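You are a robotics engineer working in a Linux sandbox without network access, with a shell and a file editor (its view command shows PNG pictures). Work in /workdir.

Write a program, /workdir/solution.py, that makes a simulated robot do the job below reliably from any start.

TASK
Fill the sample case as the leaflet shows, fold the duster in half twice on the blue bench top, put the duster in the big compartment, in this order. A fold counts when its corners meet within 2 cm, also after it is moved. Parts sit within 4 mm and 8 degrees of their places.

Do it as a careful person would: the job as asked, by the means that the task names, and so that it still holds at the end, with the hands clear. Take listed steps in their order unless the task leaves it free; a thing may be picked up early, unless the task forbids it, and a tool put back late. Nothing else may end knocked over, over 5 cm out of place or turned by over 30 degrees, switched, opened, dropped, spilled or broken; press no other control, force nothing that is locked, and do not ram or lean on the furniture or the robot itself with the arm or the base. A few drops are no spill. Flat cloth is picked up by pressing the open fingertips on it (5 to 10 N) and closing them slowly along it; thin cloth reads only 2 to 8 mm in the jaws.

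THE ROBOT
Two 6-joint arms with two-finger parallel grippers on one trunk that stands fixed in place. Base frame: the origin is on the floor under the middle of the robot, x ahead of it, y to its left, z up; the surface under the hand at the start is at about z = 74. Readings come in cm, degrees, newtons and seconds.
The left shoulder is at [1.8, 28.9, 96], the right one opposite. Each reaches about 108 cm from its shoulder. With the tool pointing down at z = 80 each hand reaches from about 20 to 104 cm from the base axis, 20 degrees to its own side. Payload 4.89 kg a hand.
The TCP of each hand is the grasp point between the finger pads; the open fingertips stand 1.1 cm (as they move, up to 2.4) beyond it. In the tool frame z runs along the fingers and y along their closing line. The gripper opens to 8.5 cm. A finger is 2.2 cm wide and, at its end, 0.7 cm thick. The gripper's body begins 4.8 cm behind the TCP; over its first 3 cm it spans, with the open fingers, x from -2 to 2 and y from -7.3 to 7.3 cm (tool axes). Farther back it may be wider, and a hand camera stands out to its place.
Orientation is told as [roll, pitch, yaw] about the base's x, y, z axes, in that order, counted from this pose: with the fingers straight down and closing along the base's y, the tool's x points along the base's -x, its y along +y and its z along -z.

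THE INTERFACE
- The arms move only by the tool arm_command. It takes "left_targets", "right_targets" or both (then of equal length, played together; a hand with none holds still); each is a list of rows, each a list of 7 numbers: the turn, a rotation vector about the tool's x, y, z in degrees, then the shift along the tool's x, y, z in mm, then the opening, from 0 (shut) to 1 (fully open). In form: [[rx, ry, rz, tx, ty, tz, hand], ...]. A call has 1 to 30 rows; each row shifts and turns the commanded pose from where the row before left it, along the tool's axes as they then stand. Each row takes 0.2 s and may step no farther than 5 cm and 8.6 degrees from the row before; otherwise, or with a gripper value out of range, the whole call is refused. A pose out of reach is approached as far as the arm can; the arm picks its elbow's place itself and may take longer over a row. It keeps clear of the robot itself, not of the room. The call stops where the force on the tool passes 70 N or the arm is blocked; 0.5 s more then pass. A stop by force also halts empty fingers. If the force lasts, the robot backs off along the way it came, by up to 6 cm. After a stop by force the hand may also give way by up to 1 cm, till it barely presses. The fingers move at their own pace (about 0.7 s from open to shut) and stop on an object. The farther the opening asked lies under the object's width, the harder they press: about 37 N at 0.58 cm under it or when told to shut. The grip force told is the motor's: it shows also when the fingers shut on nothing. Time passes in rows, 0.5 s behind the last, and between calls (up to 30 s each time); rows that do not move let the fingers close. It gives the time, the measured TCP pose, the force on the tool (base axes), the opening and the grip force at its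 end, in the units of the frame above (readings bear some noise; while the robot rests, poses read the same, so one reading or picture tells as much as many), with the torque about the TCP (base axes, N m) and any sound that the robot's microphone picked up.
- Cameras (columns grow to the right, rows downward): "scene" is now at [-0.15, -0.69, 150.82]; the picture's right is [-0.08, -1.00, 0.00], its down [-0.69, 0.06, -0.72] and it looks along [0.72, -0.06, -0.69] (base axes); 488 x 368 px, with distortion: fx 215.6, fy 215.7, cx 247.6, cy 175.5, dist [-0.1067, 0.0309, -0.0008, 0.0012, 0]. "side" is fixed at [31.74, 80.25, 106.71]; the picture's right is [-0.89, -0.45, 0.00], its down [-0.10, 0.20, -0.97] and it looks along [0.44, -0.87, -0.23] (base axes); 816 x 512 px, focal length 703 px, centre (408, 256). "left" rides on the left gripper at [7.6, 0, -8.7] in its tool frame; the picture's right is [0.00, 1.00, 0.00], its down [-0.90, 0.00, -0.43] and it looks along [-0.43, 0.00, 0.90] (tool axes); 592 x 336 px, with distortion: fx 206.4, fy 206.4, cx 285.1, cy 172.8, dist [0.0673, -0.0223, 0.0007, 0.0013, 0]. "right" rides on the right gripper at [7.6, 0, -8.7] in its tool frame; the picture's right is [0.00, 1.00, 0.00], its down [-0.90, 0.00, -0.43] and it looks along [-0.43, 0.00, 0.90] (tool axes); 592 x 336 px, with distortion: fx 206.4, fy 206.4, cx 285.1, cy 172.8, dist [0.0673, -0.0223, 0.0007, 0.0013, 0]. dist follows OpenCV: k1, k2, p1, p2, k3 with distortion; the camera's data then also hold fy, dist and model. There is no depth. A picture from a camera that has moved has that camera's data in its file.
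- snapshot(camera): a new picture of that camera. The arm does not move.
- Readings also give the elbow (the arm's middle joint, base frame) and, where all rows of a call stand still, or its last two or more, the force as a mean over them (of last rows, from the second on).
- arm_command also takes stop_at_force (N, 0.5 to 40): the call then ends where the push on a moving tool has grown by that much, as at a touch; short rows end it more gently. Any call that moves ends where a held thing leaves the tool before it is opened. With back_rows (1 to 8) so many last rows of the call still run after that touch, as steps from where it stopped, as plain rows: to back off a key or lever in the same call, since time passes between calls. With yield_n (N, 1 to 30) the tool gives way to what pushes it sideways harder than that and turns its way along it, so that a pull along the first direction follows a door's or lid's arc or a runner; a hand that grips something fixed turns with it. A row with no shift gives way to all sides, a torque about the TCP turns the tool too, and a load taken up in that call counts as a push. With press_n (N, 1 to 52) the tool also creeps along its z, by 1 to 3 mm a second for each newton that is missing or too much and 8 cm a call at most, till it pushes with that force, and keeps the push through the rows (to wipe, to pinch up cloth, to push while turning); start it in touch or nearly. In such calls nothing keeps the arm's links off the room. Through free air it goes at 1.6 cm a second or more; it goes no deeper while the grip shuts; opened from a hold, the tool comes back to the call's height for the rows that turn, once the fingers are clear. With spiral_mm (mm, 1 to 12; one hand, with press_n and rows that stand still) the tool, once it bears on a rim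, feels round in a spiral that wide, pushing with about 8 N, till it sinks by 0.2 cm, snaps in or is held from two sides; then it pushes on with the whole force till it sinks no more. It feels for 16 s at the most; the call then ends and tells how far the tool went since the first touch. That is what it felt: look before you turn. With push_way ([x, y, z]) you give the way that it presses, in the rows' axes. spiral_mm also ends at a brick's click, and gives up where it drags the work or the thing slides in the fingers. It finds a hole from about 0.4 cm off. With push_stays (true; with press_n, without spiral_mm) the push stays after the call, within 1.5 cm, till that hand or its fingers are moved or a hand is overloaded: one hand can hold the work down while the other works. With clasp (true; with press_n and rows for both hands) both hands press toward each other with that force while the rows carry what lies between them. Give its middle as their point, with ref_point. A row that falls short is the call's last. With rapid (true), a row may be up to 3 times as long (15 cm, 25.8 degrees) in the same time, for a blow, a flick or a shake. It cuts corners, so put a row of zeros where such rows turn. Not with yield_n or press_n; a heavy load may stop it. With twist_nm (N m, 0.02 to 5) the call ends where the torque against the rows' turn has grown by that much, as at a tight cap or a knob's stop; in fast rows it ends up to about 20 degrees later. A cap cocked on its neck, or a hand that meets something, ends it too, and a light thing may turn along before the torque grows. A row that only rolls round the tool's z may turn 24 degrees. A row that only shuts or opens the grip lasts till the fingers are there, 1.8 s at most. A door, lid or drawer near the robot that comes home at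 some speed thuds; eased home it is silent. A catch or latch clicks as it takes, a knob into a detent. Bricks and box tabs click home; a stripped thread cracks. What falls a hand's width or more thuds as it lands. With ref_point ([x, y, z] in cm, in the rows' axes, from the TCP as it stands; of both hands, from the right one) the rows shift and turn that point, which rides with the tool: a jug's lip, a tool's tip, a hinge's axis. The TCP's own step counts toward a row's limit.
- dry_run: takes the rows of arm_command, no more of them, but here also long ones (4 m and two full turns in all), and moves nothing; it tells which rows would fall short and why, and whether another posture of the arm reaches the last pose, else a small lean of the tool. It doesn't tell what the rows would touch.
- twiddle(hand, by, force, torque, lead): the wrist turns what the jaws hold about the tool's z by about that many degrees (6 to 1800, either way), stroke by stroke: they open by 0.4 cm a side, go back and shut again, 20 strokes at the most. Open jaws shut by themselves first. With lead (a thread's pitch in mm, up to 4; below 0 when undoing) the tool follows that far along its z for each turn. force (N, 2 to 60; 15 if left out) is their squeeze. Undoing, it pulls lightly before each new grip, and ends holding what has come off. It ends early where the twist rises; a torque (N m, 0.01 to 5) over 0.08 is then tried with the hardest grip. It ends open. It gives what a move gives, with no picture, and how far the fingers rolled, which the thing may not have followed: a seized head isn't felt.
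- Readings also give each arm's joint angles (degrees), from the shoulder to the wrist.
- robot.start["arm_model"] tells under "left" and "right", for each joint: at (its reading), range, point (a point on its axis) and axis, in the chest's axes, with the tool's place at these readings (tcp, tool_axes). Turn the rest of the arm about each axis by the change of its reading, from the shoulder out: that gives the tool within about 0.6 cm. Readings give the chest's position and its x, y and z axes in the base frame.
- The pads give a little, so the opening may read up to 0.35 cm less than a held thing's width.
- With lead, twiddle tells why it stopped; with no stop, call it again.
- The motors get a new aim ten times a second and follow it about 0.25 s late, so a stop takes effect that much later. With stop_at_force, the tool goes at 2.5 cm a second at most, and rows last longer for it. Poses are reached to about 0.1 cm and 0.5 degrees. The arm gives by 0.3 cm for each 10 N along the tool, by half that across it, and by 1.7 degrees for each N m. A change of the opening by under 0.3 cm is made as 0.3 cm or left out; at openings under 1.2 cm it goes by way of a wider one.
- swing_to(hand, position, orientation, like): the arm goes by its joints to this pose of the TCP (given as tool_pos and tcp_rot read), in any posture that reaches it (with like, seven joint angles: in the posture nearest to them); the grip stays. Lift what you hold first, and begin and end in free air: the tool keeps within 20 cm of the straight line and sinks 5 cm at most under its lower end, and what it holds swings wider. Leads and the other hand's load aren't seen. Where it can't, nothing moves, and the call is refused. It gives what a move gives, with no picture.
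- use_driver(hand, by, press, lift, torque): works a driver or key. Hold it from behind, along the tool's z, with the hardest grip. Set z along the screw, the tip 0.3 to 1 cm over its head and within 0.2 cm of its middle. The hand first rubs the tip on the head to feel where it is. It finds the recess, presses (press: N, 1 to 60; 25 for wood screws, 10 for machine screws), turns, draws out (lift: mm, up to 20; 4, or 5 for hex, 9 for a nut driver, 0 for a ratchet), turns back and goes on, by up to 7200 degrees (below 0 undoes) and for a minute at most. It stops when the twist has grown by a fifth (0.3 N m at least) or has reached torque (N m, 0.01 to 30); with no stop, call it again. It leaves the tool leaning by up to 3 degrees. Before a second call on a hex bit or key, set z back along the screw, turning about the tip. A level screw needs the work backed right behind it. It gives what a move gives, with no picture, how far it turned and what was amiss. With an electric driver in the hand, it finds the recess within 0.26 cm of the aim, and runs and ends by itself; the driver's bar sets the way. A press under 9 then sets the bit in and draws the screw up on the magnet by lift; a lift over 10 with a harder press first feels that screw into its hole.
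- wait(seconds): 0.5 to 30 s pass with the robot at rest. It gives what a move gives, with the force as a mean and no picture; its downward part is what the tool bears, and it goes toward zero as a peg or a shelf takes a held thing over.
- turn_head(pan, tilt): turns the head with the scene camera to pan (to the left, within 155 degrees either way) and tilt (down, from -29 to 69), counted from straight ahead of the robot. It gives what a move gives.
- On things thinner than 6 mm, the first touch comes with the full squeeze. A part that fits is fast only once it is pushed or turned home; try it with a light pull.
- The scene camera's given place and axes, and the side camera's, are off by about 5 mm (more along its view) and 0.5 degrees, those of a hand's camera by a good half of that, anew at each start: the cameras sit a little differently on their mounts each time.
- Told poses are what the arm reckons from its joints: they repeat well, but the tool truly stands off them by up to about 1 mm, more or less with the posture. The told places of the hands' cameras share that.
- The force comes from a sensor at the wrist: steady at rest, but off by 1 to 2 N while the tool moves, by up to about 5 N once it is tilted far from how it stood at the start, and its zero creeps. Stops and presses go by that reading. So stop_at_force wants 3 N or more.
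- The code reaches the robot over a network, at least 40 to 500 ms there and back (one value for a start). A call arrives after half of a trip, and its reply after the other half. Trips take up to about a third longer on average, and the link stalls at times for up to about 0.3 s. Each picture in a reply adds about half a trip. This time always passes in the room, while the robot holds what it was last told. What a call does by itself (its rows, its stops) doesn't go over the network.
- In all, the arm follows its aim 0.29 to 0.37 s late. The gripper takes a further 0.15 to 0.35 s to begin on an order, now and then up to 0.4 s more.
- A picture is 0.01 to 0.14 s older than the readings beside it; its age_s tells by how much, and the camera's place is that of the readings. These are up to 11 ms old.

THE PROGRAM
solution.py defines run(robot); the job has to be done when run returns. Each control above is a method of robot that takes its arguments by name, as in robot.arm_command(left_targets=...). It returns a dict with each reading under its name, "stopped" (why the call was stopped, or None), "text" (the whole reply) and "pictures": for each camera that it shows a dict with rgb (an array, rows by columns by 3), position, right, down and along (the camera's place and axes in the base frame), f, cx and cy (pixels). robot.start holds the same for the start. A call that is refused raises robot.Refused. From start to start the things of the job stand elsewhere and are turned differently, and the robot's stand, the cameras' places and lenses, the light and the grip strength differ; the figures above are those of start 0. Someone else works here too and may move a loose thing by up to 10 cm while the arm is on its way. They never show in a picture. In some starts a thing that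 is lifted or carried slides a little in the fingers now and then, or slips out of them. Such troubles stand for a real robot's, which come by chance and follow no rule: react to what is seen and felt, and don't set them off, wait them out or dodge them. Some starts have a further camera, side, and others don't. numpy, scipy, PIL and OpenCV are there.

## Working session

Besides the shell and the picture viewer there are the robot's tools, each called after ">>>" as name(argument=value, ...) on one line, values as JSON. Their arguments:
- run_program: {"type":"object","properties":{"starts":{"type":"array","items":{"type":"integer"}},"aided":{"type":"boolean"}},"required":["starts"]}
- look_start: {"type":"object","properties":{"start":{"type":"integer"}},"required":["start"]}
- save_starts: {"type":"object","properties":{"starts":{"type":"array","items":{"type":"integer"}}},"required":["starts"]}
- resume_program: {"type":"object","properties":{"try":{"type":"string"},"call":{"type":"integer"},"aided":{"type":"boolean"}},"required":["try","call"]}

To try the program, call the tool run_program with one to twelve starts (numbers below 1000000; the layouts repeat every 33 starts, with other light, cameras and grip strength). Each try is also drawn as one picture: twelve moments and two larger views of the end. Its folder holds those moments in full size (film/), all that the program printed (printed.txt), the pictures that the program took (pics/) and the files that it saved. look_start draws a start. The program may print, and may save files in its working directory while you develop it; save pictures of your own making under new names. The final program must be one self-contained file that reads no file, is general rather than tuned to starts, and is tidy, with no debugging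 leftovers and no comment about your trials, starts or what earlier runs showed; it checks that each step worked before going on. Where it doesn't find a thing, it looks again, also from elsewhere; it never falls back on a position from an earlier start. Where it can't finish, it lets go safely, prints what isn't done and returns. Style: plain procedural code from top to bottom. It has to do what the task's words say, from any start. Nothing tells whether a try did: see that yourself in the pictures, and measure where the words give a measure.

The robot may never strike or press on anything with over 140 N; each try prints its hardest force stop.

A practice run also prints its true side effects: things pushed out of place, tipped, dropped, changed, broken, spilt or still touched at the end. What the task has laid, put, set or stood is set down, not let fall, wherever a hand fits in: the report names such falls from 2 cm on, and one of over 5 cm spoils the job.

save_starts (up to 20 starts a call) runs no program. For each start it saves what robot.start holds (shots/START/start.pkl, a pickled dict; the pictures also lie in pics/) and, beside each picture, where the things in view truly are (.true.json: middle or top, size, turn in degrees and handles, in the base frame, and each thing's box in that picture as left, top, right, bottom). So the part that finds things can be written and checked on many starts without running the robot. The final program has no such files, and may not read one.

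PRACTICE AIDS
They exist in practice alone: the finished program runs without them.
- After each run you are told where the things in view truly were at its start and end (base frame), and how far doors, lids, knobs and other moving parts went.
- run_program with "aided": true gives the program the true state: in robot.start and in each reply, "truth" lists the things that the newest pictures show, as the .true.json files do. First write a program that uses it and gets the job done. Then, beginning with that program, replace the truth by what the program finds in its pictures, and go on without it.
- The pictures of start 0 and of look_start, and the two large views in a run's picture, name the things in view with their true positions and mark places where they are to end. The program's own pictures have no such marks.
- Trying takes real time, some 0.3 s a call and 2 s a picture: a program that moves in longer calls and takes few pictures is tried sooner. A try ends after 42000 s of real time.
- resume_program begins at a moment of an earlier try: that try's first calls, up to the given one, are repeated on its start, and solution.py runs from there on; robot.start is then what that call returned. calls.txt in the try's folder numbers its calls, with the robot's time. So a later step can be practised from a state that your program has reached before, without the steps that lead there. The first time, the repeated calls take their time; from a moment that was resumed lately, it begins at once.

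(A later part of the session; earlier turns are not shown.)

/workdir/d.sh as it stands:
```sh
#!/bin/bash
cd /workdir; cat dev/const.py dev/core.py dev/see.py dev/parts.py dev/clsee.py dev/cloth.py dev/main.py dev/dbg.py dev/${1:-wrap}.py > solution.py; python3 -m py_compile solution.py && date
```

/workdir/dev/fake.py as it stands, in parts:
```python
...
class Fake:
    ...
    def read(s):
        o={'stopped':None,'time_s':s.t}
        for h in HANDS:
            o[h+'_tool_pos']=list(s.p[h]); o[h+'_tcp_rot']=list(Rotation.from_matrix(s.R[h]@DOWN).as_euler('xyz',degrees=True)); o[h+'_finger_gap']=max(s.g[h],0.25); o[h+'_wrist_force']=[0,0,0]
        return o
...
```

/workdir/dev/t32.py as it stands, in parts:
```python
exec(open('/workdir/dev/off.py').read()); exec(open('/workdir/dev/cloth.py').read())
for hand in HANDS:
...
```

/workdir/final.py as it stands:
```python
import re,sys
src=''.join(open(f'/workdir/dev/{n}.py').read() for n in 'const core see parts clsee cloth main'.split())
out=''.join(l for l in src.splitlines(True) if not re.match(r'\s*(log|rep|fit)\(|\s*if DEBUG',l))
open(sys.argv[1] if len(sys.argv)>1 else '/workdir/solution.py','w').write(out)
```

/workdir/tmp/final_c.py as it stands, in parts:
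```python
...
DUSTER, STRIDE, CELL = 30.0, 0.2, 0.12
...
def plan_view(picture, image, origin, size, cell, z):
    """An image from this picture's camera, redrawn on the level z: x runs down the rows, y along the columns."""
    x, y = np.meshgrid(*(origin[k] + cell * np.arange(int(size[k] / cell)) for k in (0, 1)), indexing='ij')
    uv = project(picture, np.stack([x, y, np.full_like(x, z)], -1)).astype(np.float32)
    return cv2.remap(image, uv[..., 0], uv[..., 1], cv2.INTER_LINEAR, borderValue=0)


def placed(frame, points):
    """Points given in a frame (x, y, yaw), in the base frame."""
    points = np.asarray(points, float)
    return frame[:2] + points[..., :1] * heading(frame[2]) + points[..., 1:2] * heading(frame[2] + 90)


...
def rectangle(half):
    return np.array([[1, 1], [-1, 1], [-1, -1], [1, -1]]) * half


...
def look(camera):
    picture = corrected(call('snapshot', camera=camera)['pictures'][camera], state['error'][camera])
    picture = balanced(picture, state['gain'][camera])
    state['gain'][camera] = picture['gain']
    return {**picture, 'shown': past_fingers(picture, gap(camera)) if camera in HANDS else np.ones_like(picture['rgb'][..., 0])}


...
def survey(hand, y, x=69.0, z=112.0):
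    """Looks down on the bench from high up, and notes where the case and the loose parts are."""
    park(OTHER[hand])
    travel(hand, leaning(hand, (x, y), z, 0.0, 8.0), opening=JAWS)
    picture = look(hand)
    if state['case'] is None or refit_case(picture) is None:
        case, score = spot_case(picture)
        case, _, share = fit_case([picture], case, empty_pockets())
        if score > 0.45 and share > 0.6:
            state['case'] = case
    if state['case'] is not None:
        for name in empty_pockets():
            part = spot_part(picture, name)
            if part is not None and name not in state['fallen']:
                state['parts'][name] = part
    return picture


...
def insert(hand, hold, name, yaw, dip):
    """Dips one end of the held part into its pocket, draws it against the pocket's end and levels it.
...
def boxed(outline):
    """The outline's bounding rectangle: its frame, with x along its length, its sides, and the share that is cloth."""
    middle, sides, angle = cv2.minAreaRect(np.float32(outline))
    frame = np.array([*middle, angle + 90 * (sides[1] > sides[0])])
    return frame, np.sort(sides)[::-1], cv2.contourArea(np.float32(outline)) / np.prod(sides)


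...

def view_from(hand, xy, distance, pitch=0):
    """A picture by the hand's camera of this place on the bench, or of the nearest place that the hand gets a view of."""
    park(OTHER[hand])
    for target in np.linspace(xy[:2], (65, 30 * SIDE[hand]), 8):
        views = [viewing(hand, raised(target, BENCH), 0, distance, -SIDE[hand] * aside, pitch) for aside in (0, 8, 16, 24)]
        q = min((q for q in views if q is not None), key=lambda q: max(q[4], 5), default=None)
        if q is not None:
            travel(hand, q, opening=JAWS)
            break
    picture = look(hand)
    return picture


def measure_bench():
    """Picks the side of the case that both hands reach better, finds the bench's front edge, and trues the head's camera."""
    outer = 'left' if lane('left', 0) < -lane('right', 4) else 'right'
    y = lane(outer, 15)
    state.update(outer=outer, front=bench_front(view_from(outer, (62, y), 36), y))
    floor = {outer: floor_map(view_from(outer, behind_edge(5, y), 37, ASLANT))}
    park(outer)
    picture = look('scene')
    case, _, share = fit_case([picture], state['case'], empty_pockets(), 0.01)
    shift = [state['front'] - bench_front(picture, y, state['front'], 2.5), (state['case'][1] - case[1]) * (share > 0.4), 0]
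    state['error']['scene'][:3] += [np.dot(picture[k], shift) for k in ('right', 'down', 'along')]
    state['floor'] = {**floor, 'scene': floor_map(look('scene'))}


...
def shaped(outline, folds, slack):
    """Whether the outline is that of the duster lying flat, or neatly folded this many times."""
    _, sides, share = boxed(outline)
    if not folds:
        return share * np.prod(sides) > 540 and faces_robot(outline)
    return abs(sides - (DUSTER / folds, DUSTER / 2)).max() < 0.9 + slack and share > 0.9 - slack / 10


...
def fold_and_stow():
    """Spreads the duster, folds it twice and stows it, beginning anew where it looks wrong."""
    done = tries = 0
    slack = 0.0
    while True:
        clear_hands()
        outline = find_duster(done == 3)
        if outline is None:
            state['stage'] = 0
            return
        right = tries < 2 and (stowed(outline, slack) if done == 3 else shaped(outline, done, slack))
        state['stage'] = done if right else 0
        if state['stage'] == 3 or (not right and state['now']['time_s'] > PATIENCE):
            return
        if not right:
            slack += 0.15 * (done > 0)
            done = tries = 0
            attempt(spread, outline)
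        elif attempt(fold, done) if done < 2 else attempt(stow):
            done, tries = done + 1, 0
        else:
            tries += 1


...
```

```bash
cd /workdir && cat > dev/t51.py <<'EOF'
import pickle,sys,cv2,numpy as np,json
sys.path.insert(0,'/workdir/tmp')
import final_c as S
out=pickle.load(open('tmp/outl.pkl','rb'))
def load(f):
    d=json.load(open(f[:-4]+'.json'))
    p={k:(np.array(v,float) if isinstance(v,list) else v) for k,v in d.items()}
    p['rgb']=cv2.imread(f)[...,::-1].copy()
    return p
tiles=[]
for run,rec in out.items():
    if run[5:8] not in ('024','025','030') or '301' in run: continue
    s=''
    for f,o,pos in (rec[-5],rec[-4],rec[-2]):
        fr,sides,share=S.boxed(o)
        c=S.placed(fr,S.rectangle(sides/2))
        d=np.sort([np.linalg.norm(o-q,axis=1).min() for q in c])[::-1]
        s+=' | %.3f '%share+' '.join('%.2f'%x for x in d)
    print(run[5:],s)
    if run[-3:] in ('327','314','328','316','309','326','323','325'):
        for f,o,pos in (rec[-4],rec[-2]):
            p=load(f); fr=S.boxed(o)[0]
            im=S.plan_view(p,p['rgb'],fr[:2]-10.5,(21,21),0.05,74.2)[::-1,::-1,::-1].copy()
            cv2.putText(im,run[-3:],(5,20),0,0.7,(255,255,255),2); tiles.append(im)
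cv2.imwrite('tmp/a.png',np.vstack([np.hstack(tiles[i:i+4]) for i in range(0,len(tiles),4)]))
EOF
python3 dev/t51.py
```

```text
024_start300  | 0.965 0.69 0.57 0.53 0.36 | 0.973 0.41 0.36 0.34 0.32 | 0.949 0.70 0.56 0.53 0.41
024_start302  | 0.978 0.40 0.39 0.38 0.26 | 0.970 0.47 0.35 0.34 0.33 | 0.952 0.76 0.56 0.53 0.38
024_start303  | 0.981 0.41 0.38 0.37 0.25 | 0.952 0.85 0.51 0.40 0.38 | 0.948 1.24 0.59 0.35 0.32
024_start304  | 0.963 0.55 0.54 0.52 0.45 | 0.971 0.59 0.52 0.41 0.32 | 0.954 0.82 0.70 0.48 0.38
024_start305  | 0.972 0.45 0.45 0.42 0.37 | 0.967 0.43 0.40 0.38 0.37 | 0.957 0.61 0.58 0.49 0.47
024_start306  | 0.955 0.99 0.58 0.53 0.33 | 0.969 0.59 0.42 0.37 0.34 | 0.964 0.78 0.48 0.37 0.28
024_start307  | 0.949 0.85 0.72 0.53 0.35 | 0.970 0.50 0.43 0.42 0.32 | 0.962 0.55 0.51 0.49 0.26
024_start308  | 0.967 0.49 0.49 0.46 0.26 | 0.987 0.40 0.37 0.31 0.30 | 0.980 0.42 0.37 0.37 0.28
024_start309  | 0.950 1.13 0.99 0.60 0.54 | 0.965 0.63 0.59 0.40 0.29 | 0.939 1.18 0.53 0.50 0.47
024_start310  | 0.970 0.63 0.61 0.35 0.31 | 0.961 0.49 0.43 0.38 0.36 | 0.960 0.62 0.54 0.51 0.35
024_start311  | 0.958 0.87 0.87 0.47 0.34 | 0.966 0.55 0.42 0.40 0.33 | 0.957 0.82 0.42 0.42 0.41
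025_start312  | 0.966 0.72 0.52 0.50 0.45 | 0.956 0.74 0.63 0.51 0.29 | 0.946 0.90 0.70 0.50 0.40
025_start313  | 0.975 0.48 0.48 0.44 0.42 | 0.966 0.52 0.42 0.41 0.29 | 0.956 0.70 0.64 0.56 0.37
025_start314  | 0.958 1.31 0.49 0.48 0.34 | 0.973 0.48 0.46 0.40 0.34 | 0.921 1.11 0.80 0.65 0.38
025_start315  | 0.978 0.40 0.37 0.31 0.29 | 0.978 0.42 0.40 0.37 0.32 | 0.962 0.58 0.56 0.48 0.40
025_start316  | 0.964 0.57 0.56 0.41 0.28 | 0.960 0.72 0.65 0.50 0.30 | 0.935 1.05 0.62 0.46 0.38
025_start317  | 0.983 0.50 0.47 0.27 0.22 | 0.957 0.61 0.56 0.39 0.28 | 0.944 0.80 0.77 0.57 0.44
025_start318  | 0.974 0.65 0.53 0.39 0.38 | 0.976 0.47 0.37 0.35 0.28 | 0.971 0.57 0.52 0.39 0.38
025_start319  | 0.960 0.73 0.47 0.46 0.38 | 0.972 0.43 0.39 0.39 0.38 | 0.961 0.64 0.57 0.49 0.45
025_start320  | 0.960 0.85 0.56 0.49 0.46 | 0.972 0.57 0.36 0.31 0.28 | 0.957 0.56 0.54 0.44 0.38
025_start321  | 0.980 0.41 0.39 0.33 0.31 | 0.959 0.53 0.48 0.43 0.35 | 0.961 0.63 0.52 0.49 0.36
025_start322  | 0.963 0.79 0.56 0.51 0.51 | 0.964 0.59 0.54 0.54 0.36 | 0.961 0.66 0.63 0.50 0.34
025_start323  | 0.944 1.17 0.62 0.61 0.61 | 0.960 0.60 0.57 0.35 0.34 | 0.953 0.68 0.64 0.58 0.42
030_start324  | 0.975 0.49 0.46 0.39 0.33 | 0.971 0.48 0.47 0.38 0.30 | 0.951 0.84 0.53 0.52 0.32
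030_start325  | 0.981 0.69 0.48 0.37 0.28 | 0.968 0.49 0.40 0.37 0.30 | 0.967 0.61 0.45 0.42 0.41
030_start326  | 0.957 0.97 0.49 0.42 0.36 | 0.962 0.58 0.48 0.46 0.31 | 0.956 0.93 0.68 0.43 0.36
030_start327  | 0.929 1.54 1.30 1.04 0.54 | 0.961 0.81 0.76 0.44 0.29 | 0.925 1.07 0.97 0.95 0.90
030_start328  | 0.969 0.77 0.47 0.46 0.43 | 0.959 0.59 0.56 0.45 0.40 | 0.949 0.86 0.71 0.53 0.31
030_start329  | 0.954 0.88 0.65 0.57 0.49 | 0.973 0.53 0.51 0.33 0.29 | 0.957 0.68 0.67 0.58 0.45
030_start330  | 0.979 0.45 0.44 0.39 0.34 | 0.966 0.58 0.37 0.37 0.31 | 0.957 0.85 0.49 0.44 0.36
030_start331  | 0.969 0.74 0.54 0.50 0.35 | 0.976 0.45 0.38 0.29 0.29 | 0.961 0.55 0.53 0.43 0.35
030_start332  | 0.964 0.57 0.48 0.44 0.43 | 0.974 0.50 0.39 0.36 0.33 | 0.956 0.70 0.49 0.44 0.34
030_start333  | 0.979 0.64 0.38 0.30 0.30 | 0.963 0.63 0.35 0.33 0.29 | 0.949 0.82 0.71 0.53 0.39
030_start334  | 0.968 0.67 0.60 0.48 0.41 | 0.963 0.58 0.48 0.43 0.39 | 0.960 0.66 0.55 0.53 0.49
030_start335  | 0.962 0.84 0.51 0.48 0.47 | 0.967 0.59 0.53 0.35 0.26 | 0.945 0.91 0.72 0.38 0.35
```

View /workdir/tmp/a.png

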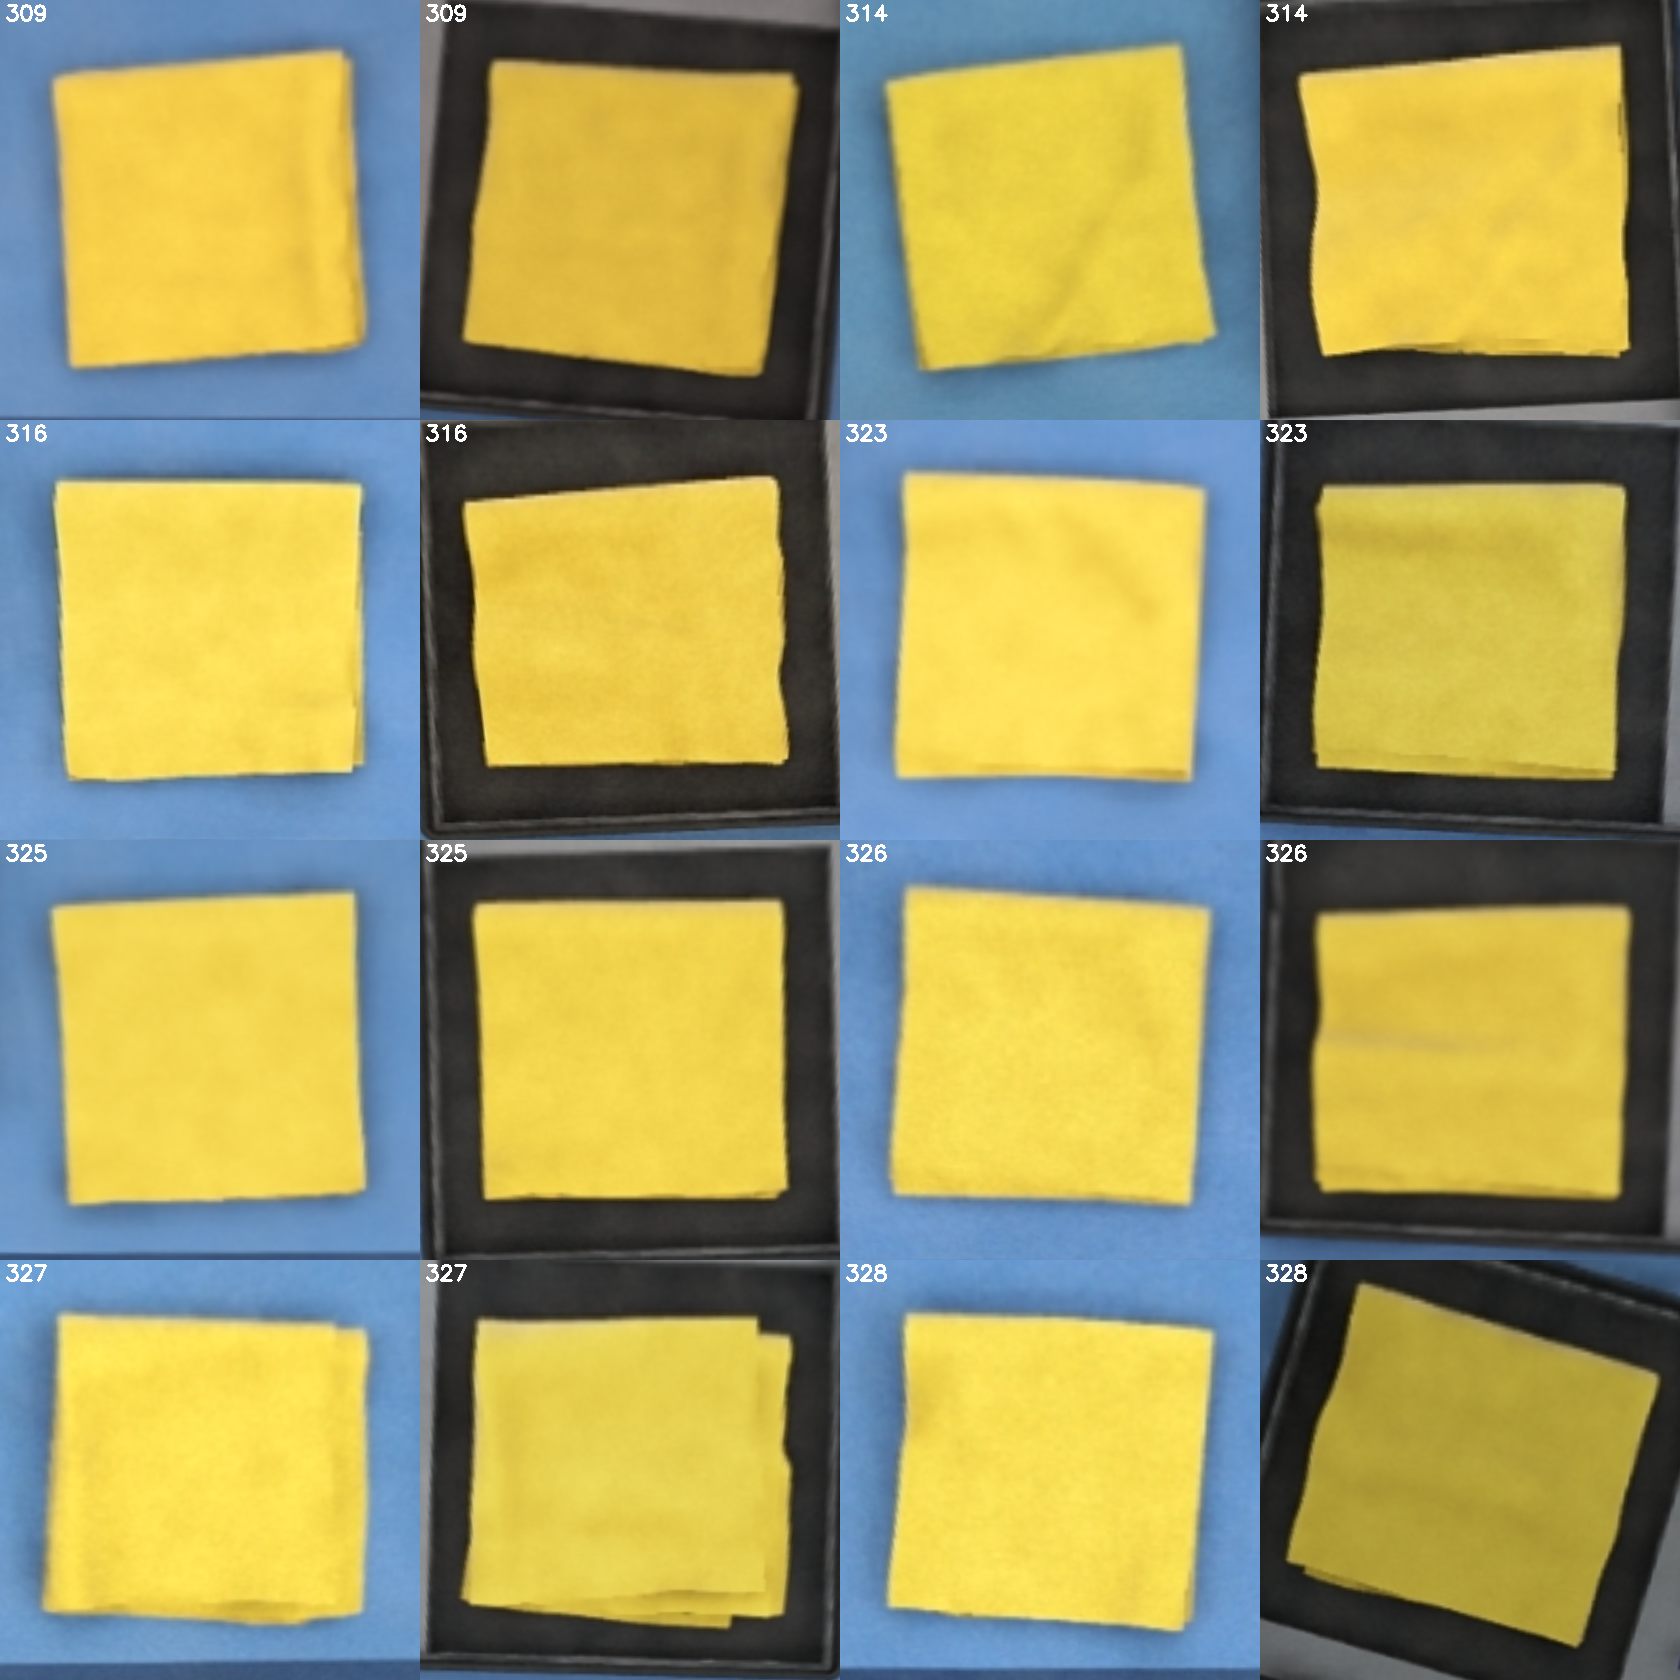

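```bash
cd /workdir && python3 - <<'EOF'
p='dev/main.py'; s=open(p).read()
old="""    return abs(sides - (DUSTER / folds, DUSTER / 2)).max() < 0.9 + slack and share > 0.9 - slack / 10
"""
new="""    # Layers that lie askew make the outline too wide, and leave the corners of its rectangle empty.
    size = np.array([DUSTER / folds, DUSTER / 2])
    return (abs(sides - size) < np.minimum(0.04 * size, 0.9) + slack).all() and share > 0.935 - slack / 10
"""
assert old in s; s=s.replace(old,new)
old="slack += 0.15 * (done > 0)"; assert old in s; s=s.replace(old,"slack += 0.1 * (done > 0)")
open(p,'w').write(s)
p='dev/cloth.py'; s=open(p).read()
old="""    picture = look(hand)
    return picture
"""
print(s.count(old)); print(s[s.index('def view_from'):s.index('def measure_bench')])
EOF
python3 final.py && python3 chk.py && diff solution.py tmp/final_c.py
cat > dev/t52.py <<'EOF'
import pickle,sys,numpy as np
sys.path.insert(0,'/workdir')
import solution as S
out=pickle.load(open('tmp/outl.pkl','rb'))
for run,rec in out.items():
    if run[5:8] not in ('020','024','025','030') or run[-3:] in ('301','102'): continue
    r=[bool(S.shaped(rec[-5][1],1,0)),bool(S.shaped(rec[-4][1],2,0))]
    if not all(r): print(run,r)
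EOF
python3 dev/t52.py
```

```text
0
def view_from(hand, xy, distance, pitch=0):
    """A picture by the hand's camera of this place on the bench, or of the nearest place that the hand gets a view of."""
    park(OTHER[hand])
    for target in np.linspace(xy[:2], (65, 30 * SIDE[hand]), 8):
        views = [viewing(hand, raised(target, BENCH), 0, distance, -SIDE[hand] * aside, pitch) for aside in (0, 8, 16, 24)]
        q = min((q for q in views if q is not None), key=lambda q: max(q[4], 5), default=None)
        if q is not None:
            travel(hand, q, opening=JAWS)
            break
    picture = look(hand)
    rep('look', hand)
    return picture



undefined set()
unused set()
longest line 136 lines 1699
1602,1604c1602
<     # Layers that lie askew make the outline too wide, and leave the corners of its rectangle empty.
<     size = np.array([DUSTER / folds, DUSTER / 2])
<     return (abs(sides - size) < np.minimum(0.04 * size, 0.9) + slack).all() and share > 0.935 - slack / 10
---
>     return abs(sides - (DUSTER / folds, DUSTER / 2)).max() < 0.9 + slack and share > 0.9 - slack / 10
1667c1665
<             slack += 0.1 * (done > 0)
---
>             slack += 0.15 * (done > 0)
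runs/030_start327 [False, False]
```

```bash
cd /workdir && python3 - <<'EOF'
p='dev/cloth.py'; s=open(p).read()
old="""    picture = look(hand)
    rep('look', hand)
    return picture
"""
assert s.count(old)==1; open(p,'w').write(s.replace(old,"    return look(hand)\n"))
EOF
python3 final.py && python3 chk.py && python3 -m py_compile solution.py && cp solution.py tmp/final_d.py && for f in const core see parts clsee cloth main; do cp dev/$f.py dev/${f}_v11.py; done; diff solution.py tmp/final_c.py
```

```text
undefined set()
unused set()
longest line 136 lines 1698
1227c1227,1228
<     return look(hand)
---
>     picture = look(hand)
>     return picture
1601,1603c1602
<     # Layers that lie askew make the outline too wide, and leave the corners of its rectangle empty.
<     size = np.array([DUSTER / folds, DUSTER / 2])
<     return (abs(sides - size) < np.minimum(0.04 * size, 0.9) + slack).all() and share > 0.935 - slack / 10
---
>     return abs(sides - (DUSTER / folds, DUSTER / 2)).max() < 0.9 + slack and share > 0.9 - slack / 10
1666c1665
<             slack += 0.1 * (done > 0)
---
>             slack += 0.15 * (done > 0)
```

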